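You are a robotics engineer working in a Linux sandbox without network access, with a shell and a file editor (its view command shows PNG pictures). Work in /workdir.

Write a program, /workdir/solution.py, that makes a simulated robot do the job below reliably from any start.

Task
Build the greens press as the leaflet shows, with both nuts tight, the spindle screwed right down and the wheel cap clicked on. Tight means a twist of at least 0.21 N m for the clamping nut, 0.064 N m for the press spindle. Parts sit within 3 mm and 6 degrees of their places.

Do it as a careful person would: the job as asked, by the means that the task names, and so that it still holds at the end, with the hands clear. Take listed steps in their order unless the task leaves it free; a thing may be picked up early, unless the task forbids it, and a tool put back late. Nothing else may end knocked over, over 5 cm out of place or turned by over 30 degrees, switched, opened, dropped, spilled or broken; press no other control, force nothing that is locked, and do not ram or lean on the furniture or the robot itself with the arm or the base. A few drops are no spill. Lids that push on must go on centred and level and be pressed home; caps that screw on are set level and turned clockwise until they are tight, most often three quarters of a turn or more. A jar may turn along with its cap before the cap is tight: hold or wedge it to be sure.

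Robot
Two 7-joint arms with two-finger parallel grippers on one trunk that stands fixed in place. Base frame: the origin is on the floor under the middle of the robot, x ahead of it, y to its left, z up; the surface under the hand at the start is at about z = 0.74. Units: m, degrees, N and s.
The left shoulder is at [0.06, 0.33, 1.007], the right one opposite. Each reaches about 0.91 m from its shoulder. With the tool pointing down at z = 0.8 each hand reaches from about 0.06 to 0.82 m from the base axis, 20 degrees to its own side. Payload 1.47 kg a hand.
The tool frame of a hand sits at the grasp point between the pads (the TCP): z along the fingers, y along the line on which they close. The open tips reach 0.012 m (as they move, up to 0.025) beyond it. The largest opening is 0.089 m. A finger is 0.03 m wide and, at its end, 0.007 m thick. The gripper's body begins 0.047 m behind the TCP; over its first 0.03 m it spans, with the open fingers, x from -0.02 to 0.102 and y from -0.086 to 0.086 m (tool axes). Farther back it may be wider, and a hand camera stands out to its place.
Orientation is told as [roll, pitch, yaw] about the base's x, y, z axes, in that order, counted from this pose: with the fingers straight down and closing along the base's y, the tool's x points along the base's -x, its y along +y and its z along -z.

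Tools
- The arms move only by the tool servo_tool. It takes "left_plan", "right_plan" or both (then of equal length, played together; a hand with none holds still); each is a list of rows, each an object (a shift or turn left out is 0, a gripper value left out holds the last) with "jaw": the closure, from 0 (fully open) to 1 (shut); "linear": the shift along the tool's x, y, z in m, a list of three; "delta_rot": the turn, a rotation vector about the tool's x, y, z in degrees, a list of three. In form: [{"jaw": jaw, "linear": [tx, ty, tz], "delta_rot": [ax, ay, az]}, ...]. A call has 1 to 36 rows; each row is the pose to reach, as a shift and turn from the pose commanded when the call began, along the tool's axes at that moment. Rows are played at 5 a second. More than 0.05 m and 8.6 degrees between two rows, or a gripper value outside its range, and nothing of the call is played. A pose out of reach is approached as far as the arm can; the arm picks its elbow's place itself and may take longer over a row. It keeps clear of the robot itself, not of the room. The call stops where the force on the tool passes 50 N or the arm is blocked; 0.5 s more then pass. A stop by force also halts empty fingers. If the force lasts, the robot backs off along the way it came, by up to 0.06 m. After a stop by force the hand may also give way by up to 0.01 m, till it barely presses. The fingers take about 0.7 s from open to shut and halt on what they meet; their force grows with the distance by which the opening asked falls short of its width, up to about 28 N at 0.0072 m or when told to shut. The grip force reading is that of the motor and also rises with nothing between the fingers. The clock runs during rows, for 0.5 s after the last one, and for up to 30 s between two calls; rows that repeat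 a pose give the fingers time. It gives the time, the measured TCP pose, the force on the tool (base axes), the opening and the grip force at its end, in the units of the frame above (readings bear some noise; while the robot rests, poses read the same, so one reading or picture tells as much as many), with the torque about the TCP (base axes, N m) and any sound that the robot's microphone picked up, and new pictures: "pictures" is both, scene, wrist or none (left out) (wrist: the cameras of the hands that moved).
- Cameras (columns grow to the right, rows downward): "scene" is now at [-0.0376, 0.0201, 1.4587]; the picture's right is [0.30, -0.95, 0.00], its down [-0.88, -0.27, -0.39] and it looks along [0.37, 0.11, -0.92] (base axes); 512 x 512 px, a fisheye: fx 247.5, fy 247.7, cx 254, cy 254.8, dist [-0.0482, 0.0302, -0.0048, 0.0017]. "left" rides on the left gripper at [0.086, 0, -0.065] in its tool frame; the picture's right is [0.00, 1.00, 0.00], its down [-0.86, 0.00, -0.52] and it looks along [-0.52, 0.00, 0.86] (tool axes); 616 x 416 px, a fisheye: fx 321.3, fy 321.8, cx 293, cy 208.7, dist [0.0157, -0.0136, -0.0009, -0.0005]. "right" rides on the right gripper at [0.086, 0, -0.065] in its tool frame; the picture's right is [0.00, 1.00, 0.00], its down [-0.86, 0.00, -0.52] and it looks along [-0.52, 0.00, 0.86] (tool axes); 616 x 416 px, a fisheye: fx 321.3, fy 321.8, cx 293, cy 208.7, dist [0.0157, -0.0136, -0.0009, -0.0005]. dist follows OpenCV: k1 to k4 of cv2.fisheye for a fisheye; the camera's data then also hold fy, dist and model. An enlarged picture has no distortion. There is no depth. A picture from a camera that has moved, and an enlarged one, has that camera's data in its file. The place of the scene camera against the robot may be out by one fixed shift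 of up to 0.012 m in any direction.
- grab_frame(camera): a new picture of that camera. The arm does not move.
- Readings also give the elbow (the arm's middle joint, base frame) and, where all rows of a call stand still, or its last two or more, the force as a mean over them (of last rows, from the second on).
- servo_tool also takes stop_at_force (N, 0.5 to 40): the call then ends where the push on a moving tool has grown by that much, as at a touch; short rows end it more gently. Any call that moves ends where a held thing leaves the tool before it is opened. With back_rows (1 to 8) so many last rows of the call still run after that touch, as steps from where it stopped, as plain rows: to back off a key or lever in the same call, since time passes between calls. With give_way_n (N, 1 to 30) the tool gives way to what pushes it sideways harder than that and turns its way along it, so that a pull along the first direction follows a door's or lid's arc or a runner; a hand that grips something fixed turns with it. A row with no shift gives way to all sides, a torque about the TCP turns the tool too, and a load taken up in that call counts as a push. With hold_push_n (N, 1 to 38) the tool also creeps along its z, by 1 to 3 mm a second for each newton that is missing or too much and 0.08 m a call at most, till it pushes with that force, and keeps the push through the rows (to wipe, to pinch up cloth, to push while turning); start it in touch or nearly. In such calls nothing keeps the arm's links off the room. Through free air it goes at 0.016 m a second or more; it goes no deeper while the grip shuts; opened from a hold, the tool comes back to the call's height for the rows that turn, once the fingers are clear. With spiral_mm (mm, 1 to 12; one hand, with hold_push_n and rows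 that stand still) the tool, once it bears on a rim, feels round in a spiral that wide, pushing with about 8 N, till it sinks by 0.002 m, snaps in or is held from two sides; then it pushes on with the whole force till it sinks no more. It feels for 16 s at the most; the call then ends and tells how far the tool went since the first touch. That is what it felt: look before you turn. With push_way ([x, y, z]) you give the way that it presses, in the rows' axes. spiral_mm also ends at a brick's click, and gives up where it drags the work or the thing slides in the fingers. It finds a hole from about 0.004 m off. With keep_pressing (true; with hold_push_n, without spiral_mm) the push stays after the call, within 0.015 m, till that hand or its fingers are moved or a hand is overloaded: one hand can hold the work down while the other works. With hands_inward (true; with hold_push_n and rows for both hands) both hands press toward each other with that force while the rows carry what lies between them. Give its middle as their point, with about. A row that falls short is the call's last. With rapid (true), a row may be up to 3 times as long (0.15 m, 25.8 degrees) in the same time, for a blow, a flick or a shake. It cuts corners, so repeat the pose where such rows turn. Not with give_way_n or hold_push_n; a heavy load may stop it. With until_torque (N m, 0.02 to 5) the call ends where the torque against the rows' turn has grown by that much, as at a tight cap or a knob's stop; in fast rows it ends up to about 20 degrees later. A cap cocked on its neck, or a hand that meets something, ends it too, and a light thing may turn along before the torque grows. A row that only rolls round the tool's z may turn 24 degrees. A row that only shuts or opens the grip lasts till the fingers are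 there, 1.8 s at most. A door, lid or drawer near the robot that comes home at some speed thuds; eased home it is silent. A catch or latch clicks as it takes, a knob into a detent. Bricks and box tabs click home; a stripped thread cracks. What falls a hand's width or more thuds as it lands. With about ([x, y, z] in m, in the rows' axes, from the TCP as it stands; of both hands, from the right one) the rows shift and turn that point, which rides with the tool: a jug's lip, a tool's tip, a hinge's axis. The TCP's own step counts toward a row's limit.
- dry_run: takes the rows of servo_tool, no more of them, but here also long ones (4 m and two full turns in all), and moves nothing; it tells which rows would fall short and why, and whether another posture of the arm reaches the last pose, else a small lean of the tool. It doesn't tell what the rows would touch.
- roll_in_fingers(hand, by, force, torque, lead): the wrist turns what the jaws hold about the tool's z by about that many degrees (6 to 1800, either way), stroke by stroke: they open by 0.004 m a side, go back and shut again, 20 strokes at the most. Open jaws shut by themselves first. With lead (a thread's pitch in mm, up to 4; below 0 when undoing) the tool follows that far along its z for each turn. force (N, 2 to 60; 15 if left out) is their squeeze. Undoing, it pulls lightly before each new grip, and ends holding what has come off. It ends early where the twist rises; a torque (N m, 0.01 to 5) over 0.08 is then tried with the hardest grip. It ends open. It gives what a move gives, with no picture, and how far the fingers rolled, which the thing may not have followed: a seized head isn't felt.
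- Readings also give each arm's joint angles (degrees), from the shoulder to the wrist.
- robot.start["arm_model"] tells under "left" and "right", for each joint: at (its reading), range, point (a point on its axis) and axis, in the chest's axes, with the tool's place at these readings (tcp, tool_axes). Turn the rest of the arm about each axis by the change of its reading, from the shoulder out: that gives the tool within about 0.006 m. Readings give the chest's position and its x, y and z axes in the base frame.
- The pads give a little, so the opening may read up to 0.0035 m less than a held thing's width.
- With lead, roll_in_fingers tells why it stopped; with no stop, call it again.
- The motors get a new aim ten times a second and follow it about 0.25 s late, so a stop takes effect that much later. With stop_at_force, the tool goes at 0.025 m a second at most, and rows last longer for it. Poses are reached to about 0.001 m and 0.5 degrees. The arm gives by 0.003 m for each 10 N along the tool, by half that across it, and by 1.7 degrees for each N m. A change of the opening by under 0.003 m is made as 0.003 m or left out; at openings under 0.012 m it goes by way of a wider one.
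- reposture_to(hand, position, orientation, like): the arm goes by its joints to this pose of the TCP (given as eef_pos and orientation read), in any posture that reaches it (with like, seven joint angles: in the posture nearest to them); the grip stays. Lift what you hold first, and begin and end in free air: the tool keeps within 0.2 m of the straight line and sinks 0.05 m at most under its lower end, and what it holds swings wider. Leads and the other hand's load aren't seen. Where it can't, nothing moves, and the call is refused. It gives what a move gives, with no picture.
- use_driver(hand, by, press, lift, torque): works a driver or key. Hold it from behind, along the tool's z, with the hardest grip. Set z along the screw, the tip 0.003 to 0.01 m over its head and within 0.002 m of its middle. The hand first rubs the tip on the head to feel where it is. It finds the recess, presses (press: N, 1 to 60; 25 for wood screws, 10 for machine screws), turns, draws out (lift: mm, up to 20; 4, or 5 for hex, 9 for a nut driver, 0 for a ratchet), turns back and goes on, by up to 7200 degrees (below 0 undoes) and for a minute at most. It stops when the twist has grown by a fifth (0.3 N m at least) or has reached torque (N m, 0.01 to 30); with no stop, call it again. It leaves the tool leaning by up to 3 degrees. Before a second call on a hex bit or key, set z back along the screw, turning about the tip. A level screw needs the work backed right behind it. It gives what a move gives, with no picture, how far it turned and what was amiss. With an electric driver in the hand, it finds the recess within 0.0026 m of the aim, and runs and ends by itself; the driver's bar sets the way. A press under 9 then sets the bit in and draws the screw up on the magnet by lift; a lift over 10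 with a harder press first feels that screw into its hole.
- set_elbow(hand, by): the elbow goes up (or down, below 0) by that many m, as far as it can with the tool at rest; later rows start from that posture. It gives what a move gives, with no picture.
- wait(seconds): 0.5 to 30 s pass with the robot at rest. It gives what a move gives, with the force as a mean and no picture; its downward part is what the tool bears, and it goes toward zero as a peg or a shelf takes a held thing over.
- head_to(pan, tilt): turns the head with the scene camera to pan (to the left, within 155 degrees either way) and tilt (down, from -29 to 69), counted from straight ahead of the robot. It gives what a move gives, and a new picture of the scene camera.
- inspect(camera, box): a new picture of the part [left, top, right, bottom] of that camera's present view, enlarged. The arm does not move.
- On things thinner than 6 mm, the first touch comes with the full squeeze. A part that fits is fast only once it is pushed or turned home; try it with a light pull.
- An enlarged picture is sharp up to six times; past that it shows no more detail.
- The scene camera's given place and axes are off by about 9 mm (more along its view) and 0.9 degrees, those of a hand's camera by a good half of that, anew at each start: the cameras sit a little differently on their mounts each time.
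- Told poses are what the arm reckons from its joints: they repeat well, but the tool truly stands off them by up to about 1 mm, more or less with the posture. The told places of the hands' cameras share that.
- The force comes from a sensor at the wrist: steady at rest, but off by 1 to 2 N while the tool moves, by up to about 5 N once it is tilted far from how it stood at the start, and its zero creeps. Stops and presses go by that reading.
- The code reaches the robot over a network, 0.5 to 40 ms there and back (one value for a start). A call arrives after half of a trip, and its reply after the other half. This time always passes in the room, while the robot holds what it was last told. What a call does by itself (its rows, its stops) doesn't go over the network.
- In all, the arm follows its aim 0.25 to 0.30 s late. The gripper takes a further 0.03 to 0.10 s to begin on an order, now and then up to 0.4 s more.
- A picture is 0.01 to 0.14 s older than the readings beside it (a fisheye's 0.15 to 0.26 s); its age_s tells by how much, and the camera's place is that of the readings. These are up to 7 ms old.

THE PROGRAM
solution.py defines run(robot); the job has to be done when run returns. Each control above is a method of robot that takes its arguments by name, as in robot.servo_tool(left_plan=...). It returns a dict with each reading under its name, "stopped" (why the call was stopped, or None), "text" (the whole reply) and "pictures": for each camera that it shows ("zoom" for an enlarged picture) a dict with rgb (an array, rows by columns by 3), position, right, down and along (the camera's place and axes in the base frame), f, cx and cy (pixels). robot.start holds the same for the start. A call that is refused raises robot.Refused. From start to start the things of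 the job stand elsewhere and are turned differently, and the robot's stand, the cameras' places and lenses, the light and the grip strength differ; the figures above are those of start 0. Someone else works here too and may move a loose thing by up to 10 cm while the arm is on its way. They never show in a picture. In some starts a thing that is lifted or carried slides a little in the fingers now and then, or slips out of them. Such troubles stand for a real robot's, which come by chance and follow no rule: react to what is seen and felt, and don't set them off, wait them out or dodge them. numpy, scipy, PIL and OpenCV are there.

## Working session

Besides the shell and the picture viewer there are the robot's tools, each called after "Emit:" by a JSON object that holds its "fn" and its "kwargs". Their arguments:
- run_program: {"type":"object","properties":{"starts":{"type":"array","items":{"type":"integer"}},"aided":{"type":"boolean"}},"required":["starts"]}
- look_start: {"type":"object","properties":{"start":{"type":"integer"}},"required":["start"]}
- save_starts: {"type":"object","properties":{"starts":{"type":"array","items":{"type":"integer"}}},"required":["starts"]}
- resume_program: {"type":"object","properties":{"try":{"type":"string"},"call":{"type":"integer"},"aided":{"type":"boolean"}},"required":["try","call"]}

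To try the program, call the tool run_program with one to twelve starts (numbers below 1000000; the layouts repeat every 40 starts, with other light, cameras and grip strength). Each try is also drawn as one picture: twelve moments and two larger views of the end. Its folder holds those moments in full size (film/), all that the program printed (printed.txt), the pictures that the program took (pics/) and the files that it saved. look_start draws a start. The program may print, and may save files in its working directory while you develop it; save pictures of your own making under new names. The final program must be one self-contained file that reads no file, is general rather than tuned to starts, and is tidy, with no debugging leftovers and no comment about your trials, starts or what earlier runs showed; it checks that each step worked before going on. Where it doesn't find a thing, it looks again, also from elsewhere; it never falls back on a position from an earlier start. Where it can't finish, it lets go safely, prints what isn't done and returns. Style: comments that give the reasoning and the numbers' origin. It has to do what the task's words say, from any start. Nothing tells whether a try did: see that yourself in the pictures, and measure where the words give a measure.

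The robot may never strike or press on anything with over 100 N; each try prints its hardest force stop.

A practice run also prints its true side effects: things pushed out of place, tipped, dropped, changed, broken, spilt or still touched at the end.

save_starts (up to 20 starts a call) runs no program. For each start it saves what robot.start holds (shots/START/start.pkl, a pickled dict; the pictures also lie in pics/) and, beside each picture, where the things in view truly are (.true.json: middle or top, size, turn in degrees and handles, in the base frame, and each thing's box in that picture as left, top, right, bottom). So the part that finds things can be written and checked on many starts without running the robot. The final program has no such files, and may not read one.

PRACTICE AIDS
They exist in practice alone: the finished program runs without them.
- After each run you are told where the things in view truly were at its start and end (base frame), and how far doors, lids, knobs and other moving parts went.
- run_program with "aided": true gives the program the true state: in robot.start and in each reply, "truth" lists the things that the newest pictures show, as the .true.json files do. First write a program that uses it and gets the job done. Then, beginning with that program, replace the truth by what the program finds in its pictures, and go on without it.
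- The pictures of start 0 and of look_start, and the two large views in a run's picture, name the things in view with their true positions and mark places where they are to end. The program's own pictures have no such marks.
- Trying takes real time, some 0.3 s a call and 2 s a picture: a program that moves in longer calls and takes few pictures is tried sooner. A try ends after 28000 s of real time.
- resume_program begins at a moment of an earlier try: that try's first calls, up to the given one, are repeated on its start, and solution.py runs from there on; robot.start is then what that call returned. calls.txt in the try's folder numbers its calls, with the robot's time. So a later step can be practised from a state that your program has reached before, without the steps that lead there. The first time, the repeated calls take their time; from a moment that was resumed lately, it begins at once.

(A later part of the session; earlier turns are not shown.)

```bash
cd /workdir; cat src/p7_cell.py
```

```text
# --------------------------------------------------------------------------
# The workplace: finding parts, picking them up and putting them down
# --------------------------------------------------------------------------

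# What to look for and how many. Things of a rare colour or a large size come first,
# so that they can't be mistaken for the later ones.
KIT = {BEAM: 2, WHEEL: 1, STAND: 1, DISH: 1, PLATE: 1, CUP: 1, TRIVET: 1, LEAFLET: 1,
       SLEEVE: 2, BLOCK: 1, BUSH: 1, NUT: 2, WASHER: 2, CAP: 1, SPINDLE: 1, SPACER: 2}
# From these places, a third of a metre up, the hand cameras see all that the hands reach.
LOOKOUTS = {"right": [(0.72, -0.22), (0.42, -0.2)],
            "left": [(0.42, 0.55), (0.7, 0.55), (0.69, 0.18), (0.44, 0.18)]}
# Where a camera is checked from: height, bearing and distance aside. Turning the hand shows up an
# error in the camera's place, going aside one in its roll, and coming closer one in its aim.
FAR = [(0.23, -110, -0.07), (0.23, 0, 0), (0.23, 110, 0.07)]        # high enough to clear the rods
NEAR = [(0.055, -110, 0), (0.11, 0, -0.07), (0.055, 0, 0), (0.11, 0, 0.07), (0.055, 110, 0)]
# The share of its edges that a thing must show. In plain view it shows over 0.7; chance gives up to 0.55.
PLAIN = 0.75        # so that there is no need to look any further
SURE = 0.6          # where it may have been moved
SEEN = 0.45         # where only its exact place is in doubt
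GLIMPSED = 0.3      # where it has just been felt to be
TOUCH = 5           # N: well above the force reading's noise, well below what the pads hold


class Workplace:
    def __init__(self, robot):
        self.robot = robot
        self.arms = [Arm(robot, "right"), Arm(robot, "left")]
        self.things = []        # everything known to be on the table
        self.loose = []         # those of them that are still to be fitted
        self.strays = set()     # the kinds of part that have gone missing
        self.dead_ends = []     # where a part was looked or reached for in vain
        self.survey, self.rounds = None, 0
        self.outdated = False   # whether there are signs that things have been moved since the survey

    # ---- taking turns

    def park(self, arm):
        """Move a hand up and out to its own side, clear of the table and the other arm.

        Drawn in further, the upper arm would stand upright, from where the shoulder may flip over."""
        home = hand_pose((0.56, 0.6 * arm.sign, 1.04), 28 * arm.sign)
        if apart(arm.pose, home) > 0.02:
            arm.travel(home, self.things, OPEN)
        if arm.twisted():
            arm.untwist()

    def go(self, arm, pose, opening=None):
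        for other in self.arms:
            if other is not arm or (arm.twisted() and arm.load is None):
                self.park(other)
        arm.travel(pose, self.things, opening)

    def others(self, part):
        return [thing for thing in self.things if thing is not part]

    # ---- looking over the table

    def look_round(self, arm):
        """Pictures of the arm's side of the table; each round sees it from a new angle."""
        swing = (0, 1, -1)[self.rounds % 3]
        views = []
        for x, y in LOOKOUTS[arm.side]:
            self.go(arm, hand_pose((x - 0.02 * abs(swing), y + 0.05 * swing, 1.08), -20 * swing, 24), OPEN)
            views.append(arm.picture())
        arm.table_hue = np.median([view.table_hue() for view in views], axis=0)
        return views

    def calibrate(self, arm, thing, stations, span):
        """Correct the hand camera's pose by views of a flat part. Returns whether it worked."""
        views, middle = [], thing.pose[:3, 3]
        for height, way, aside in stations:
            way += arm.outward(middle)
            pose = hand_pose(middle + aside * heading(way + 90) + (0, 0, height), way)
            self.go(arm, arm.raised(pose, self.things, MARGIN, OPEN))
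            views.append(arm.close_up(thing.points(), 2 * span + 2 * MM))
            views[-1].hidden_by = self.others(thing)
        fix, pose, agreed = calibrate(views, thing, span)
        if agreed:
            arm.fix, thing.pose = arm.fix @ fix, pose
        return agreed

    def take_stock(self):
        """Calibrate the cameras and find everything."""
        views, marks = [], {}
        for arm in self.arms:
            arm.unwind()
        for arm in self.arms:
            while arm not in marks:
                own = self.look_round(arm)
                survey = Survey(own)
                # A hand that points down reaches 0.65 m with ease.
                area = survey.within([arm.shoulder], 0.65)
                flat = (thing for shape in (WHEEL, BEAM, TRIVET)
                        for score, thing in survey.detect(shape, [], area) if score > 0.35)
                mark = next((thing for thing in flat if self.calibrate(arm, thing, FAR, 12 * MM)), None)
                if mark is not None:
                    marks[arm] = mark
                elif self.rounds < 3:
                    self.rounds += 1
                else:
                    raise Trouble(f"the {arm.side} camera finds no part to check itself on")
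            for view in own:
                view.correct(arm.fix)
            views += own
        self.list_kit(views)
        # Now that the obstacles are known, the cameras can be checked from close by.
        for arm, mark in reversed(marks.items()):
            flat = sorted((thing for thing in self.loose if thing.shape in (WHEEL, BEAM)),
                          key=lambda thing: apart(thing.pose, mark.pose))
            any(self.calibrate(arm, thing, NEAR, 2 * MM) for thing in flat
                if np.linalg.norm((thing.middle() - arm.shoulder)[:2]) < 0.68)

    def missing(self, shape):
        return KIT[shape] - sum(thing.shape.name == shape.name for thing in self.things)

    def list_kit(self, views=(), hints=()):
        """Find all that is missing. A faint match counts only after looks from more angles."""
        views = list(views)
        for looks, least in enumerate((0.3, 0.22, 0.15)):
            if looks or not views:
                self.rounds += 1
                views += [view for arm in self.arms for view in self.look_round(arm)]
            self.survey = Survey(views)
            # Strays come last, as they may lie on any other thing.
            for shape in sorted(filter(self.missing, KIT), key=lambda shape: shape in self.strays):
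                if shape in self.strays:
                    self.hunt(shape, hints, SURE - 0.05 * looks)
                else:
                    for _ in range(self.missing(shape)):
                        self.pick_out(shape, hints, least)
            if not any(self.missing(shape) for shape in KIT if shape not in (LEAFLET, BLOCK)):
                return

    def detect(self, shape, hints):
        stands = [thing.middle() for thing in self.things if thing.shape is STAND]
        # The leaflet matters only if it stands by the press, anything else if it is in reach.
        area = (self.survey.within(stands, 0.4) if shape is LEAFLET and stands
                else self.survey.within([arm.shoulder for arm in self.arms], REACH))
        known = [thing for thing in self.things if not (shape is SLEEVE and thing.shape is PEG)]
        # Known things lend their colour to what lies behind them: the leaflet is as white as a spacer.
        survey = Survey(self.survey.views, known) if shape in (SPACER, *self.strays) else self.survey
        poses = [hint.pose for hint in hints if hint.shape is shape]
        return survey.detect(shape, known, area, shape in self.strays, poses)

    def pick_out(self, shape, hints, least):
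        """Add the likeliest thing of this shape to the known ones, if it scores at least this."""
        for score, thing in self.detect(shape, hints)[:1]:
            # Of mere obstacles, rather one too many. Many things in a room are grey like the spindle.
            if score > {LEAFLET: 0.15, BLOCK: 0.15, SPINDLE: 1.6 * least}.get(shape, least):
                self.add(thing)

    def hunt(self, shape, hints, least):
        """Follow the best leads to a stray part; only a close look tells which is true."""
        leads = self.detect(shape, hints)
        # Dead ends make way for new leads, but the two best are always worth another look.
        leads[2:] = sorted(leads[2:], key=lambda lead: -lead[0] * 0.7 ** self.doubts(lead[1]))
        matches = []
        for _, thing in leads[:7]:
            if sum(support > PLAIN for support, _ in matches) < self.missing(shape):
                support = self.examine(thing, least) * 0.93 ** self.doubts(thing)
                rivals = [match for match in matches if match[1].overlaps(thing, 0.35)]
                if support > max([least] + [rival[0] for rival in rivals]):
                    matches = [match for match in matches if match not in rivals] + [(support, thing)]
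        for _, thing in sorted(matches, key=lambda match: -match[0])[:self.missing(shape)]:
            self.add(thing)

    def doubts(self, thing):
        return sum(np.linalg.norm(thing.middle() - place) < 0.02 for place in self.dead_ends)

    def add(self, thing):
        self.things.append(thing)
        if thing.shape.pinches:
            self.loose.append(thing)
        on_rack = lean(thing.pose) < 5 and abs(thing.pose[2, 3] - TABLE - 8 * MM) < 4 * MM
        if thing.shape is SLEEVE and on_rack and not any(
                other.shape is STAND and apart(thing.pose, other.pose) < 0.14 for other in self.things):
            self.things.append(Thing(PEG, standing(*thing.pose[:2, 3])))

    def forget(self, thing):
        self.things, self.loose = self.others(thing), [part for part in self.loose if part is not thing]

    def find(self, shape, hints=()):
        """The loose things of this shape. If anything is amiss, the table is looked over again."""
        if self.missing(shape) or self.outdated:
            if self.missing(shape) and shape.pinches:
                self.strays.add(shape)
            hints, self.outdated = [*hints, *self.loose], False
            for part in self.loose:     # whatever moved one thing may have moved others as well
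                self.forget(part)
            self.list_kit(hints=hints)
        known = [thing for thing in (self.loose if shape.pinches else self.things) if thing.shape is shape]
        if not known:
            raise Trouble(f"the {shape.name} is nowhere to be seen")
        return known

    # ---- looking closely

    def measure(self, views, thing, span, turns=0):
        """The pose of a thing that rests where it is thought to, give or take `span`, and its support."""
        for view in views:
            view.hidden_by = self.others(thing)
        # The two edges of a thin wall are easily mixed up, so a poor match is sought anew
        # from a little nearer and farther.
        results = []
        for dz in (0, 2 * MM, -2 * MM):
            guess = search(views, thing.shape, shift(z=dz) @ thing.pose, span, thing.likely_turns(turns))
            results.append(fit(views, thing.shape, guess, [0.003, 0.003, 0.001, 0, 0, 3 if turns else 0]))
            if results[-1][1] > PLAIN:
                break
        pose, support = max(results, key=lambda result: result[1])
        # One picture tells the distance poorly, so go along the line of sight to the known height.
        seen = carry(pose, views[0].edges(thing.shape, pose)[0] if support else [(0, 0, 0)])
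        ray = seen.mean(0) - views[0].pose[:3, 3] if len(seen) else np.array([0, 0, -1])
        return shift(*ray * (thing.pose[2, 3] - pose[2, 3]) / ray[2]) @ pose, support

    def look_at(self, part, arms):
        """Close-ups of a part's place from two sides, and the arm that took them.

        Each new try looks from other sides."""
        middle, swing = part.middle(), (0, 40, -40)[self.doubts(part) % 3]

        def vantage(arm, way):
            poses = [hand_pose(middle, arm.outward(middle) + way, tilt) for tilt in (0, 15, 30, 45)]
            poses = [pose @ shift(z=max(0.1, CRUISE - middle[2]) / pose[2, 2]) for pose in poses]
            return min((arm.raised(pose, self.things, MARGIN, OPEN) for pose in poses), key=arm.cost)

        plans = {arm: [vantage(arm, way) for way in (swing - 50, swing + 50)] for arm in arms}
        arm, views = min(plans, key=lambda arm: sum(map(arm.cost, plans[arm]))), []
        for pose in plans[arm]:
            if np.isfinite(arm.cost(pose)):
                self.go(arm, pose, OPEN)
                views.append(arm.close_up(middle[None], 0.03 + max(part.shape.radius, part.shape.height / 2)))
                views[-1].hidden_by = self.others(part)
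        return views, arm

    def examine(self, part, least):
        """Find out how a part lies. Returns the support for that, or 0 if it isn't there."""
        views, arm = self.look_at(part, self.arms)
        if views:
            pose, support = identify(views, part.shape, part.foot(), arm.table_hue, self.others(part))
            if support > least:
                # Of the poses that look the same, take the nearest to what was thought.
                spin = bearing((inverse(pose) @ part.pose)[:3, 0])
                part.pose = pose @ turn("Z", spin - wrap(spin, max(1, part.shape.period)))
                return support
        self.dead_ends.append(part.middle())
        return 0

    def relocate(self, part):
        if not self.examine(part, 0.5):
            self.forget(part)
            raise Trouble(f"the {part.shape.name} is gone from its place")

    def hover(self, arm, pose, part):
        """Above a grasp: the open hand is clear of everything and its tips are over the part."""
        top = carry(part.pose, part.shape.body)[:, 2].max()
        tips = carry(pose, [(x, 0, tip_length(OPEN)) for x in (-PAD, PAD)])[:, 2].min()
        pose = shift(z=max(0, top + MARGIN - tips)) @ pose
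        return arm.in_reach(arm.raised(pose, self.things, MARGIN, OPEN))

    def sight(self, grasp):
        """Go above a part and measure it. Returns whether it lies as the grasp expects."""
        arm, part = grasp.arm, grasp.thing
        expected, above = part.pose, self.hover(arm, grasp.pose, part)
        self.go(arm, above, OPEN)
        pose, support = self.measure([arm.close_up(part.points(), 15 * MM)], part, 10 * MM, 8)
        if support > SURE:
            part.pose = pose
        else:
            self.relocate(part)
        as_expected = np.abs(part.points() - carry(expected, part.shape.body)).max() < 8 * MM
        if as_expected and support <= SURE:
            self.go(arm, above, OPEN)
        return as_expected

    def feel_load(self, arm, view):
        """Check how the part lies in the fingers. Returns whether it has slid."""
        part = arm.load
        part.pose = arm.pose @ arm.grip
        pose, support = self.measure([view], part, 3 * MM, 1)
        if apart(pose, part.pose) < 0.8 * MM and support > arm.grip_support - 0.2:
            return False
        # Between the pads it can only sink, swing about the line on which they close, and droop.
        pads = frame(carry(arm.pose, (0, 0, 0.015))) @ turn("Z", bearing(arm.pose[:3, 1]) - 90)
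        pose, support = max((fit([view], part.shape, shift(z=-drop * MM) @ part.pose,
                                 [0.0003, 0.0002, 0.004, 1, 6, 0], 4 * MM, pads) for drop in (0, 4, 8)),
                            key=lambda result: result[1])
        if support > SEEN:
            part.pose, arm.grip, arm.grip_support = pose, inverse(arm.pose) @ pose, support
        return True

    # ---- handling

    def take(self, grasp):
        """Come down on a part from above, shut the fingers on it and lift it clear."""
        arm, part = grasp.arm, grasp.thing
        target = part.pose @ grasp.hold
        above = frame(np.r_[target[:2, 3], arm.pose[2, 3]], target[:3, :3])
        arm.set_jaws(grasp.opening)
        arm.play(arm.line(arm.pose, above) + arm.line(above, target, 5 * MM) + [target], stop_at_force=TOUCH)
        if arm.pose[2, 3] - target[2, 3] < max(2 * MM, grasp.pinch.bite / 2):
            arm.set_jaws(0)
        if not arm.holds(grasp.pinch) or arm.width > grasp.opening - 3 * MM:
            self.dead_ends.append(part.middle())
            if self.doubts(part) > 2:       # it may be something else that looks like it
                self.forget(part)
            raise arm.failed(target, f"the fingers didn't get hold of the {part.shape.name}")
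        # The pads have centred the part between them; while it still rests, its height is sure.
        grip = inverse(arm.pose) @ part.pose
        grip[1, 3] = inverse(grasp.hold)[1, 3]
        part.pose = arm.pose @ grip
        pose, support = self.measure([arm.close_up(part.points(), 6 * MM)], part, 3 * MM, 2)
        arm.load, arm.held_width, arm.grip_support = part, arm.width, support
        arm.found = shift(*-part.foot()) @ part.pose
        # A bowl that is held by its wall is seen too much from the side to be measured well.
        arm.grip = inverse(arm.pose) @ pose if support > SEEN and part.shape not in (DISH, CUP) else grip
        stopped = arm.move(arm.raised(arm.pose, self.others(part), MARGIN, *arm.bulk()), 0.015)
        if stopped or arm.lost_load():
            raise Trouble(f"the {part.shape.name} didn't come along: {stopped}")

    def aim_at(self, arm, seat, mate):
        """Carry the load above its seat and line it up, by one picture of both it and its mate.

        Returns the seat as that picture shows it."""
        part = arm.load
        self.go(arm, arm.raised(seat @ inverse(arm.grip), self.others(part), MARGIN, *arm.bulk()))
        part.pose = arm.pose @ arm.grip
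        view = arm.close_up(np.vstack([part.points(), carry(seat, part.shape.body)]), 12 * MM)
        self.feel_load(arm, view)
        if mate is not None:
            pose, support = self.measure([view], mate, 3 * MM)
            if support > SEEN:
                seat = pose @ inverse(mate.pose) @ seat
        arm.move(shift(z=part.pose[2, 3] - seat[2, 3]) @ seat @ inverse(arm.grip))
        return seat

    def lower(self, arm, seat):
        """Lower the load to its seat; where it catches on a rim, feel for the way in."""
        part, goal, free = arm.load, seat @ inverse(arm.grip), arm.force
        # A wide part touches early, since it hangs up to two degrees askew.
        slack = 2 * MM + part.shape.radius / 28
        for force in [TOUCH] + [2 * TOUCH] * 5:     # a part on a rod rubs a little
            before = arm.pose[2, 3]
            arm.move(shift(z=-MM) @ goal, 3 * MM, stop_at_force=force)
            if before - arm.pose[2, 3] < 1.5 * MM and arm.pose[2, 3] - goal[2, 3] > slack:
                # A tight fit takes a firm push; the pads hold 25 N.
                push, spiral = (25, 2) if part.shape in (BUSH, CAP) else (8, 4)
                arm.push(push, spiral_mm=spiral)
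            if arm.lost_load():
                raise Trouble(f"the {part.shape.name} left the fingers")
            if arm.pose[2, 3] - goal[2, 3] < slack:
                return
            # The arm gives by 0.15 mm a newton across the tool; going that way ends the rubbing.
            goal[:2, 3] = arm.pose[:2, 3]
            arm.move(shift(*(arm.force - free)[:2] * 0.15 * MM) @ arm.pose)
        gap = arm.pose[2, 3] - goal[2, 3]
        raise arm.failed(goal, f"the {part.shape.name} sticks {gap / MM:.0f} mm above its seat")

    def let_go(self, arm, seat, opening, least=GLIMPSED):
        """Open the fingers, rise, and measure where the part has come to rest."""
        part, arm.load = arm.load, None
        part.pose = frame(np.r_[(arm.pose @ arm.grip)[:2, 3], seat[2, 3]], seat[:3, :3])
        arm.set_jaws(opening)
        arm.move(self.hover(arm, arm.pose, part), 0.015)
        arm.set_jaws(OPEN)
        pose, support = self.measure([arm.close_up(part.points(), 10 * MM)], part, 4 * MM, 4)
        if support > least:
            part.pose = pose
        else:
            self.relocate(part)

    def set_down(self, arm, spot, opening, tumble=False):
        """Put the load on the bare table and let go at the first touch; more pushing would tip it."""
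        part, goal = arm.load, spot @ inverse(arm.grip)
        self.go(arm, arm.raised(goal, self.others(part), MARGIN, *arm.bulk()))
        arm.move(shift(z=-4 * MM) @ goal, 2 * MM, stop_at_force=TOUCH)
        if arm.lost_load():
            raise Trouble(f"the {part.shape.name} left the fingers")
        if not tumble:
            return self.let_go(arm, spot, opening, SURE)
        part.pose, arm.load = shift(z=TABLE - Thing(part.shape, spot).foot()[2]) @ spot, None
        arm.set_jaws(opening)
        arm.move(shift(z=3 * MM) @ arm.pose @ way_back(part.shape), 5 * MM)
        arm.move(arm.raised(arm.pose, self.things, MARGIN, OPEN), 0.015)
        self.relocate(part)

    def put_on(self, arm, seat, opening, mate, drop):
        """Put the load on its seat, or let it go `drop` above."""
        part = arm.load
        seat = self.aim_at(arm, seat, mate)
        self.lower(arm, shift(z=drop) @ seat)
        if drop:
            # A long part swings between the pads before the wrist feels that one end has caught.
            self.feel_load(arm, arm.close_up(carry(arm.pose @ arm.grip, part.shape.body), 0))
            if lean(part.pose) > 2:
                raise Trouble(f"the {part.shape.name} has caught at one end")
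        self.let_go(arm, seat, opening)

    def recover(self):
        """After a mishap, get both hands empty and up in the clear."""
        for arm in self.arms:
            if arm.load is not None and arm.lost_load():
                self.forget(arm.load)
                arm.load = None
            if arm.load is not None:
                arm.move(arm.raised(arm.pose, self.others(arm.load), MARGIN, *arm.bulk()), 0.01)
                self.put_aside(arm)
            else:
                arm.set_jaws(min(OPEN, arm.width + 8 * MM))
                arm.move(arm.raised(shift(z=0.01) @ arm.pose, self.things, MARGIN, OPEN), 0.015)

    def put_aside(self, arm):
        """Set the load down on a free place of the table: upright, or else as it was found."""
        part, others, opening = arm.load, self.others(arm.load), arm.width + 10 * MM
        for rest, spot in product((np.eye(4), arm.found), self.spare_places(part)):
            seats = [spot @ turn("Z", yaw) @ rest for yaw in range(0, 360, 30)]
            seat = min(seats, key=lambda seat: arm.cost(seat @ inverse(arm.grip)))
            pose = seat @ inverse(arm.grip)
            if (np.isfinite(arm.cost(pose)) and not arm.failures(pose)
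                    and Thing(part.shape, seat).gap(others) > 0.01
                    and clearance(arm.balls(pose, opening), others) > 0):
                return self.set_down(arm, seat, opening)
        raise Trouble(f"there is no room to put the {part.shape.name} down")

    def spare_places(self, part):
        """Free places on the table for this part, those first that are nearest to both shoulders."""
        survey, radius, yaw = self.survey, part.shape.radius, 0
        room = np.minimum(survey.room(self.others(part)), survey.inland - 0.02)
        if part.shape is BEAM:      # it needs only a strip, across the robot's front like the stand
            room, radius, yaw = minimum_filter1d(room, int(0.22 / survey.CELL), axis=1), 0.025, 90
        far = np.max([np.linalg.norm(survey.grid - arm.shoulder[:2], axis=2) for arm in self.arms], axis=0)
        cost = np.where(room > radius + 0.015, np.abs(far - 0.58) - 1.5 * room, np.inf)
        for _ in range(6):
            cell = np.unravel_index(cost.argmin(), cost.shape)
            if np.isfinite(cost[cell]):
                yield standing(*survey.grid[cell], TABLE, yaw)
                cost[np.linalg.norm(survey.grid - survey.grid[cell], axis=2) < 0.07] = np.inf

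    def bring_closer(self, part, seat, arm):
        """Make one move after which the arm can better take the part to its seat.

        What the arm can't take as it lies is stood upright where it can."""
        shape, others = part.shape, self.others(part)
        spots = [spot for spot in self.spare_places(part)
                 if plan_move(Thing(shape, spot), seat, [arm], others, SLANTS_TO_FIT)]
        overturned = shape.rescues and lean(part.pose) > 20
        plan = None if overturned else plan_transfer(part, spots, self.arms, others)
        tumble = plan is None
        for pinches in (shape.rescues, any_pinches(part)):
            plan = plan or plan_tumble(part, pinches, spots, self.arms, others)
        if plan is None:
            self.dead_ends.append(part.middle())
            self.forget(part)       # it, or something next to it, may have been seen wrongly
            raise Trouble(f"no hand can take the {shape.name} to its place")
        pick, end = plan
        if self.sight(pick):
            self.take(pick)
            self.set_down(pick.arm, end, pick.opening, tumble)
```

```bash
cd /workdir; cat src/p8_job.py; cat src/p6_plan.py
```

```text
# --------------------------------------------------------------------------
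# The job
# --------------------------------------------------------------------------

class Step:
    """One part and its seat (mm, degrees) on a base. `mate` is what it has to be lined up with.

    The part is brought to `entry` mm above its seat; the rest of the way it is
    screwed or pressed. Or it is let go `drop` mm above its seat, and slides there."""

    def __init__(self, shape, z, x=0, yaw=0, base=STAND, mate=None, entry=0.0, drop=0.0):
        self.shape, self.base, self.mate = shape, base, mate
        self.seat, self.entry, self.drop = standing(x * MM, 0, z * MM, yaw), entry * MM, drop * MM


RODS = (ROD_X, -ROD_X)
# The leaflet's order. Each height is the sum of the parts' sizes below it.
# The rods thicken at 160 mm. A beam held by its middle jams there at the slightest tilt,
# while a free one finds its way; so it is let go just above, with both rods through it.
# The threads begin 7.6 mm (nut) and 9.3 mm (spindle) before their ends, as felt by the hand.
STEPS = [Step(DISH, 10), Step(TRIVET, 14, yaw=45), Step(CUP, 26), Step(PLATE, 30),
         *[Step(SLEEVE, 10, x, mate=STAND) for x in RODS],
         Step(BEAM, 120, drop=44),
         *[Step(SPACER, 132, x, mate=STAND) for x in RODS],
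         Step(BUSH, 122, mate=BEAM),
         Step(BEAM, 148, drop=16),
         *[Step(WASHER, 160, x, mate=STAND) for x in RODS],
         *[Step(NUT, 168, x, mate=STAND, entry=7.6) for x in RODS],
         Step(SPINDLE, 112, mate=BUSH, entry=9.3),
         Step(WHEEL, 67, base=SQUARED_SPINDLE),
         Step(CAP, 85, base=SQUARED_SPINDLE, mate=SQUARED_SPINDLE)]
STACK = (DISH, TRIVET, CUP, PLATE)      # these merely stand in one another
# Pitch (mm) and twist (N m): about half as much again as the 0.21 and 0.064 that count as tight.
THREADS = {NUT: (1.25, 0.3), SPINDLE: (1.5, 0.1)}
FIRM = 38           # N: push fits take up to about 35
TRIES = 10


class Press(Workplace):
    def __init__(self, robot):
        super().__init__(robot)
        # One hand measures the stand and fits the parts, so that its errors cancel; the stand
        # is on the left. The other hand brings what that one can't reach.
        self.fitter = self.arms[1]
        self.fitted = []        # the stand and all that is on it
        self.refits = 0         # how often the stack had to be put right

    def to_do(self):
        return STEPS[len(self.fitted[1:]):]

    def latest(self, shape):
        return next((thing for thing in reversed(self.fitted) if thing.shape is shape), None)

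    def locate_stand(self):
        """Measure each rod from right above it. The fitted parts go with the stand."""
        self.fitted = self.fitted or self.find(STAND)
        arm, stand, rods = self.fitter, self.fitted[0], []
        way = arm.outward(stand.pose[:3, 3])
        way += wrap(bearing(stand.pose[:3, 0]) - way, 180)
        for x in RODS:
            rod = carry(stand.pose, [(x * MM, 0, z * MM) for z in (155, 181, 215)])
            poses = [arm.raised(hand_pose(rod[2], way, 0, roll), self.things, MARGIN, OPEN)
                     for roll in (0, 10, -10, 20, -20)]
            self.go(arm, min(poses, key=arm.cost), OPEN)
            pose, support = self.measure([arm.close_up(rod[:2], 12 * MM)], stand, 8 * MM)
            if support < GLIMPSED:
                if self.fitted == [stand]:      # while it is bare, it can be sought like any part
                    self.forget(self.fitted.pop())
                raise Trouble("the stand's rods aren't where they were")
            rods.append(carry(pose, (x * MM, 0, 0)))
        change = standing(*np.mean(rods, axis=0), bearing(rods[0] - rods[1])) @ inverse(stand.pose)
        for thing in self.fitted:
            thing.pose = change @ thing.pose

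    def locate_square(self, spindle):
        """Measure from two sides how the spindle's square has ended up."""
        arm, views, foot = self.fitter, [], spindle.pose[:3, 3]
        for way in (0, -100):
            self.go(arm, hand_pose(foot + (0, 0, 0.125), arm.outward(foot) + way), OPEN)
            views.append(arm.close_up(foot + [(0, 0, 0.045), (0, 0, 0.095)], 20 * MM))
            views[-1].hidden_by = self.others(spindle)
        guess = search(views, SQUARED_SPINDLE, spindle.pose, 4 * MM, range(-45, 45, 3))
        pose, support = fit(views, SQUARED_SPINDLE, guess, [0.002, 0.002, 0.004, 0, 0, 3], 3 * MM)
        if support < GLIMPSED:
            raise Trouble("the spindle's square can't be made out")
        for _ in range(2):
            pose = pose @ turn("Z", edge_turn(views, SQUARED_SPINDLE, pose))
        spindle.shape, spindle.pose = SQUARED_SPINDLE, pose

    def check_stack(self):
        """Putting one part into the stack may shift the others. A part that is no longer
        well within its 3 mm counts as loose again, and so does all that stands on it."""
        views, _ = self.look_at(self.latest(DISH), [self.fitter])
        offset, shifted = np.zeros(3), None
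        for part in self.fitted[:0:-1] if views else ():
            pose, support = self.measure(views, part, 6 * MM)
            if support > SURE:      # otherwise it is hidden, and taken to have moved with the part on it
                offset = (pose - part.pose)[:3, 3]
            if np.linalg.norm(offset) > min(2.8, 2 + 0.2 * self.refits) * MM:
                part.pose, shifted = shift(*offset) @ part.pose, part
        if shifted is not None:
            while shifted in self.fitted:
                self.loose.append(self.fitted.pop())
            self.refits += 1
            raise Trouble(f"the {shifted.shape.name} has been shifted")

    def upright_over(self, point):
        """The arm that can best point straight down at this point, and that pose."""
        def pose(arm):
            return hand_pose(point, arm.outward(point))

        arm = min(self.arms, key=lambda arm: arm.stretch(pose(arm)))
        if self.fitter.stretch(pose(self.fitter)) < LONGEST:
            arm = self.fitter
        return arm, arm.in_reach(pose(arm))

    def feel_top(self, part, seat, force=0):
        """Press on a part with the shut fingertips. Returns how far it then stands above its seat."""
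        arm, pose = self.upright_over(carry(seat, (0, 0, part.shape.height + tip_length(0))))
        above = arm.in_reach(arm.raised(pose, self.things, MARGIN, 0))
        self.go(arm, above, 0)
        arm.set_jaws(0)
        if force:
            arm.move(shift(z=-3 * MM) @ pose, 3 * MM, stop_at_force=TOUCH)
            for _ in range(2):
                arm.push(force)
            arm.move(shift(z=force * 0.3 * MM + 3 * MM) @ arm.pose)      # the arm gives by 0.3 mm a newton
        arm.move(shift(z=-5 * MM) @ pose, 2 * MM, stop_at_force=TOUCH)
        height = arm.pose[2, 3] - pose[2, 3]
        arm.move(above)
        return height

    def screw_down(self, part, seat):
        """Turn a nut or the spindle until it is tight, and feel that it is right down."""
        (pitch, torque), pinch = THREADS[part.shape], part.shape.pinches[0]
        height = pinch.low + tip_length(pinch.width)        # of the TCP above the part's underside
        arm, pose = self.upright_over(carry(part.pose, (0, 0, height)))
        self.go(arm, self.hover(arm, pose, part), OPEN)
        seen, support = self.measure([arm.close_up(part.points(), 10 * MM)], part, 3 * MM, 30)
        if support > SEEN:
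            pose[:2, 3] = seen[:2, 3]
        arm.set_jaws(pinch.width + 18 * MM)
        for _ in range(6):      # a call makes about three turns, and there are six or seven
            arm.move(pose, 5 * MM, stop_at_force=2 * TOUCH)
            stopped = arm.read(self.robot.roll_in_fingers(
                hand=arm.side, by=1800, force=15, torque=torque, lead=pitch))
            pose[2, 3] = max(arm.pose[2, 3], seat[2, 3] + height)
            part.pose = frame(pose[:3, 3] - (0, 0, height), seat[:3, :3])
            if stopped:
                break
        arm.move(self.hover(arm, arm.pose, part), 0.015)
        if "torque" not in (stopped or ""):
            raise Trouble(f"the {part.shape.name} doesn't get tight: {stopped}")
        if abs(gap := self.feel_top(part, part.pose) + part.pose[2, 3] - seat[2, 3]) > 2.5 * MM:
            raise Trouble(f"the {part.shape.name} is tight {gap / MM:.0f} mm above its seat")

    def bring(self, step, goal):
        """Move a part of the step's kind until it is seen to be at the goal. Returns it."""
        # A part that nothing guides is put down again if it is half the allowed 3 mm off.
        guided, puts = step.mate or step.drop or step.base is not STAND, 0
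        for _ in range(TRIES + 2):
            # A part that has slipped out may have landed just where it was to go.
            part = min(self.find(step.shape, [Thing(step.shape, goal)]),
                       key=lambda part: np.linalg.norm((part.pose - goal)[:3, 3]))
            miss = as_step(inverse(goal) @ part.pose)
            miss[2] -= np.clip(miss[2], -step.entry, 0)     # it may be partly screwed in already
            askew = abs(wrap(miss[5], step.shape.period)) if step.shape is TRIVET else 0
            near = np.linalg.norm(miss[:3]) < (4 if guided else min(2.6, 1.4 + 0.2 * puts)) * MM
            if near and max(askew, lean(part.pose)) < 3:
                return part
            moves = lean(part.pose) < 1 and plan_move(part, goal, [self.fitter], self.things, SLANTS_TO_FIT)
            if on_top := [thing for thing in self.loose if thing is not part and thing.shape in STACK
                          and apart(thing.pose, goal) < 0.02]:
                top = max(on_top, key=lambda thing: STACK.index(thing.shape))
                self.bring_closer(top, top.pose, self.fitter)
            elif not moves:
                self.bring_closer(part, goal, self.fitter)
            elif self.sight(pick := moves[0]):
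                self.take(pick)
                seat = moves[1].pose @ inverse(pick.hold)
                self.put_on(self.fitter, seat, pick.opening, self.latest(step.mate), step.drop)
                puts += 1
        raise Trouble(f"the {step.shape.name} doesn't come to rest at its place")

    def fit_part(self, step):
        if step.shape in (DISH, BEAM):
            self.locate_stand()
        seat = self.latest(step.base).pose @ step.seat
        part = self.bring(step, shift(z=step.entry) @ seat)
        if step.shape in THREADS:
            self.screw_down(part, seat)
        if step.shape is NUT and (first := self.latest(NUT)):
            self.screw_down(first, first.pose)      # the second nut may have drawn the beams further down
        if step.shape is SPINDLE:
            self.locate_square(part)
        if step.shape is BUSH and (gap := self.feel_top(part, seat, FIRM)) > 2.5 * MM:
            raise Trouble(f"the bush stands {gap / MM:.0f} mm proud")
        if step.shape is CAP:
            self.feel_top(part, seat, FIRM)
            if not any("snap" in sound for arm in self.arms for sound in arm.heard):
                raise Trouble("the wheel cap didn't click")
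        if step.shape is not SPINDLE:
            part.pose = seat
        self.loose.remove(part)
        self.fitted.append(part)

    def advance(self):
        if self.refits > TRIES:
            raise Trouble("the stack doesn't stay in its place")
        # A part that has gone missing may lie on the stack, so it has to be found first.
        if self.fitted and self.fitted[-1].shape in STACK and not any(map(self.missing, STACK)):
            self.check_stack()
        self.fit_part(self.to_do()[0])

    def insist(self, action):
        """Do something; after a mishap, clear up and try again."""
        for tries in range(TRIES):
            try:
                if tries:
                    self.recover()
                return action()
            except (Trouble, self.robot.Refused) as trouble:
                print(f"Mishap: {trouble}.")
                self.outdated |= isinstance(trouble, Hindrance)
        raise Trouble("it went wrong too often")

    def hands_off(self):
        self.recover()
        for arm in self.arms:
            self.park(arm)


def run(robot):
    press = Press(robot)
    try:
        press.insist(press.take_stock)
        while press.to_do():
            press.insist(press.advance)
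        print("The press is built.")
    except Trouble:
        print("Not done: " + ", ".join(step.shape.name for step in press.to_do()) + ".")
    try:
        press.insist(press.hands_off)
    except Trouble:
        print("The hands could not be moved clear.")
# --------------------------------------------------------------------------
# Choosing how to hold a part
# --------------------------------------------------------------------------

PAD = 15 * MM           # half the width of a finger
SLANTS = (0, 10, 20, 30, 40, 50, -15, -30)      # of the fingers against a part that stays upright
SLANTS_TO_FIT = (0, 10, 20, 30, -15, -30)       # a steep hand is surer when it has to push
ANY_SLANT = range(-120, 121, 10)


class Grasp:
    """One way for an arm to hold a part. `hold` is the tool's pose in the part's frame."""

    def __init__(self, arm, thing, pinch, spin, slant, roomy):
        self.arm, self.thing, self.pinch, self.spin, self.roomy = arm, thing, pinch, spin, roomy
        self.opening = pinch.width + pinch.play + (16 if roomy else 8) * MM
        # Slanted pads reach down only with a corner, so a low part is taken near that corner.
        tool, tip = hand_pose((0, 0, 0), 0, slant), tip_length(pinch.width)
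        aside = -np.clip(slant / 30, -1, 1) * max(0, PAD - 1.2 * pinch.bite) * (abs(slant) < 55)
        contact = carry(tool, (aside, 0, tip - pinch.bite))
        lowest = carry(tool, [(-PAD, 0, tip), (PAD, 0, tip)])[:, 2].min()
        self.hold = (turn("Z", spin) @ pinch.base
                     @ shift(pinch.at[0] - contact[0], pinch.at[1], pinch.low - lowest) @ tool)
        self.pose = thing.pose @ self.hold
        self.clear = None

    def cost(self):
        lopsided, shallow = abs(self.pinch.at[0]) / 0.05, max(0, 1 - self.pinch.bite / 0.008)
        return (self.arm.cost(self.pose) + self.arm.failures(self.pose)
                + lopsided + shallow + (0 if self.roomy else 0.5))

    def fits(self, things):
        """Whether the hand has room here, open and shut, and can rise from here with the part."""
        if self.clear is None:
            wide, shut = (self.arm.balls(self.pose, width) for width in (self.opening, self.pinch.width))
            both = np.vstack([wide, shut])
            both[both[:, 3] > 20 * MM, 3] += (10 if self.roomy else 0) * MM     # all but the fingers
            hand = self.pinch.width, self.thing.shape, inverse(self.hold)
            self.clear = (all(clearance(wide + (0, 0, rise, 0), [self.thing]) > 0.5 * MM
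                              and clearance(both + (0, 0, rise, 0), things) > 0.5 * MM
                              for rise in (0, 0.02, 0.04, 0.07, 0.1))
                          and np.isfinite(self.arm.strain(self.arm.raised(self.pose, things, MARGIN, *hand))))
        return self.clear


def plan_move(part, goal, arms, things, slants):
    """The easiest pair of grasps (pick, place) that takes a part to the goal pose, or None."""
    shape, there = part.shape, Thing(part.shape, goal)
    things = [thing for thing in things if thing is not part]
    upright = lean(part.pose) < 20 and lean(goal) < 20
    pairs = []
    pinches = shape.pinches[:1] if upright and shape in (SPINDLE, SLEEVE) else shape.pinches
    for arm, pinch, roomy in product(arms, pinches, (True, False)):
        for slant in (0,) if lean(pinch.base) else slants if upright else ANY_SLANT:
            picks, places = ([(cost, grasp) for spin in pinch.spins if np.isfinite(
                cost := (grasp := Grasp(arm, thing, pinch, spin, slant, roomy)).cost())]
                for thing in (part, there))
            # The part's symmetry lets it be put down turned by any multiple of its period.
            period = max(1, shape.period)
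            pairs += [(a + b, pick, place) for (a, pick), (b, place) in product(picks, places)
                      if (pick.spin - place.spin) % period == 0]
    pairs.sort(key=lambda pair: pair[0])
    return next(((pick, place) for _, pick, place in pairs if pick.fits(things) and place.fits(things)), None)


def plan_transfer(part, spots, arms, things):
    """The grasp that takes a part to one of these spots, and the pose in which it ends; or None."""
    for spot in spots:
        if moves := plan_move(part, spot, arms, things, SLANTS):
            return moves[0], moves[1].pose @ inverse(moves[0].hold)
    # What can't be stood up from where it lies is laid down nearer, pointing a better way.
    for spot in spots:
        options = []
        for rest, yaw in product((*part.shape.rests, *part.shape.falls), range(0, 360, 45)):
            between = Thing(part.shape, spot @ turn("Z", yaw) @ rest)
            if (20 < lean(rest) < 160 and between.gap(things) > 0.01
                    and (then := plan_move(between, spot, arms, things, SLANTS))
                    and (first := plan_move(part, between.pose, arms, things, SLANTS))):
                options.append(first + then)
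        if options:
            pick, place, *_ = min(options, key=lambda grasps: sum(grasp.cost() for grasp in grasps))
            return pick, place.pose @ inverse(pick.hold)
    return None


def way_back(shape):
    """The shift by which the fingers draw back from a part that is to fall over."""
    return shift(z=-0.04 - 1.4 * shape.radius)


def any_pinches(part):
    """Grips for a part that none of its own can get at: across any bit of it, from any side."""
    points = sorted(part.points()[:12], key=lambda point: np.linalg.norm(point - part.middle()))[:4]
    floor = part.foot()[2] + 1.5 * MM
    return [Pinch(8, 0, 5, every=360, play=play,
                  base=inverse(part.pose) @ standing(x, y, max(z - 8 * MM, floor), way))
            for (x, y, z), way, play in product(points, range(0, 360, 20), (20, 45))]


def plan_tumble(part, pinches, spots, arms, things):
    """The grasp that turns an overturned part furthest toward upright, and where to let it go; or None.

    So close to the table the hand can turn by little more than a right angle. That is enough:
    let go a few mm up, the part drops onto its side or its foot, whichever is nearer.
    A slender part wouldn't stay up, so it is only laid down elsewhere."""
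    shape, options = part.shape, []
    wanted = lean(shape.rests[0] if shape is SPINDLE else part.pose if shape is SLEEVE else np.eye(4))
    slopes = np.array(list(product(range(-35, 76, 10), (0, -20, 20, -35, 35))))      # tilt and roll
    tools = np.array([hand_pose((0, 0, 0), 0, *slope) for slope in slopes])
    awkward = np.abs(slopes - (20, 0)) @ (1 / 70, 1 / 30)
    for arm, pinch, slant, roomy in product(arms, pinches, range(-30, 71, 10), (True, False)):
        balls = hand_balls(pinch.width)
        lowest = (tools[:, 2, :3] @ balls[:, :3].T - balls[:, 3]).min(axis=1)
        for spin in pinch.spins:
            pick = Grasp(arm, part, pinch, spin, slant, roomy)
            if np.isfinite(cost := pick.cost()):
                # For each slope of the hand: how the part leans, and how far it is from the table.
                up = (tools @ inverse(pick.hold))[:, 2]
                leans = np.degrees(np.arccos(np.clip(up[:, 2], -1, 1)))
                drops = np.maximum(0, (up[:, :3] @ shape.rims.T).min(axis=1) + up[:, 3] - lowest + 2 * MM)
                costs = np.maximum(10, np.abs(leans - wanted)) / 15 + drops / (4 * MM) + awkward
                options += [(cost + costs[i], pick, tools[i], drops[i]) for i in np.argsort(costs)[:3]]
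    for _, pick, tool, drop in sorted(options, key=lambda option: option[0]):
        if pick.fits(things):
            arm, foot = pick.arm, Thing(shape, tool @ inverse(pick.hold)).foot()
            poses = [spot @ standing(0, 0, drop, way) @ shift(*-foot) @ tool
                     for spot in spots for way in range(0, 360, 20)]
            for pose in sorted(poses, key=lambda pose: arm.cost(pose) + arm.failures(pose)):
                end = Thing(shape, pose @ inverse(pick.hold))
                if all(np.isfinite(arm.cost(stop)) and clearance(arm.balls(stop, pick.opening), things) > 0
                       for stop in (pose, pose @ way_back(shape))) and end.gap(things) > 0.01:
                    return pick, end.pose
    return None
```

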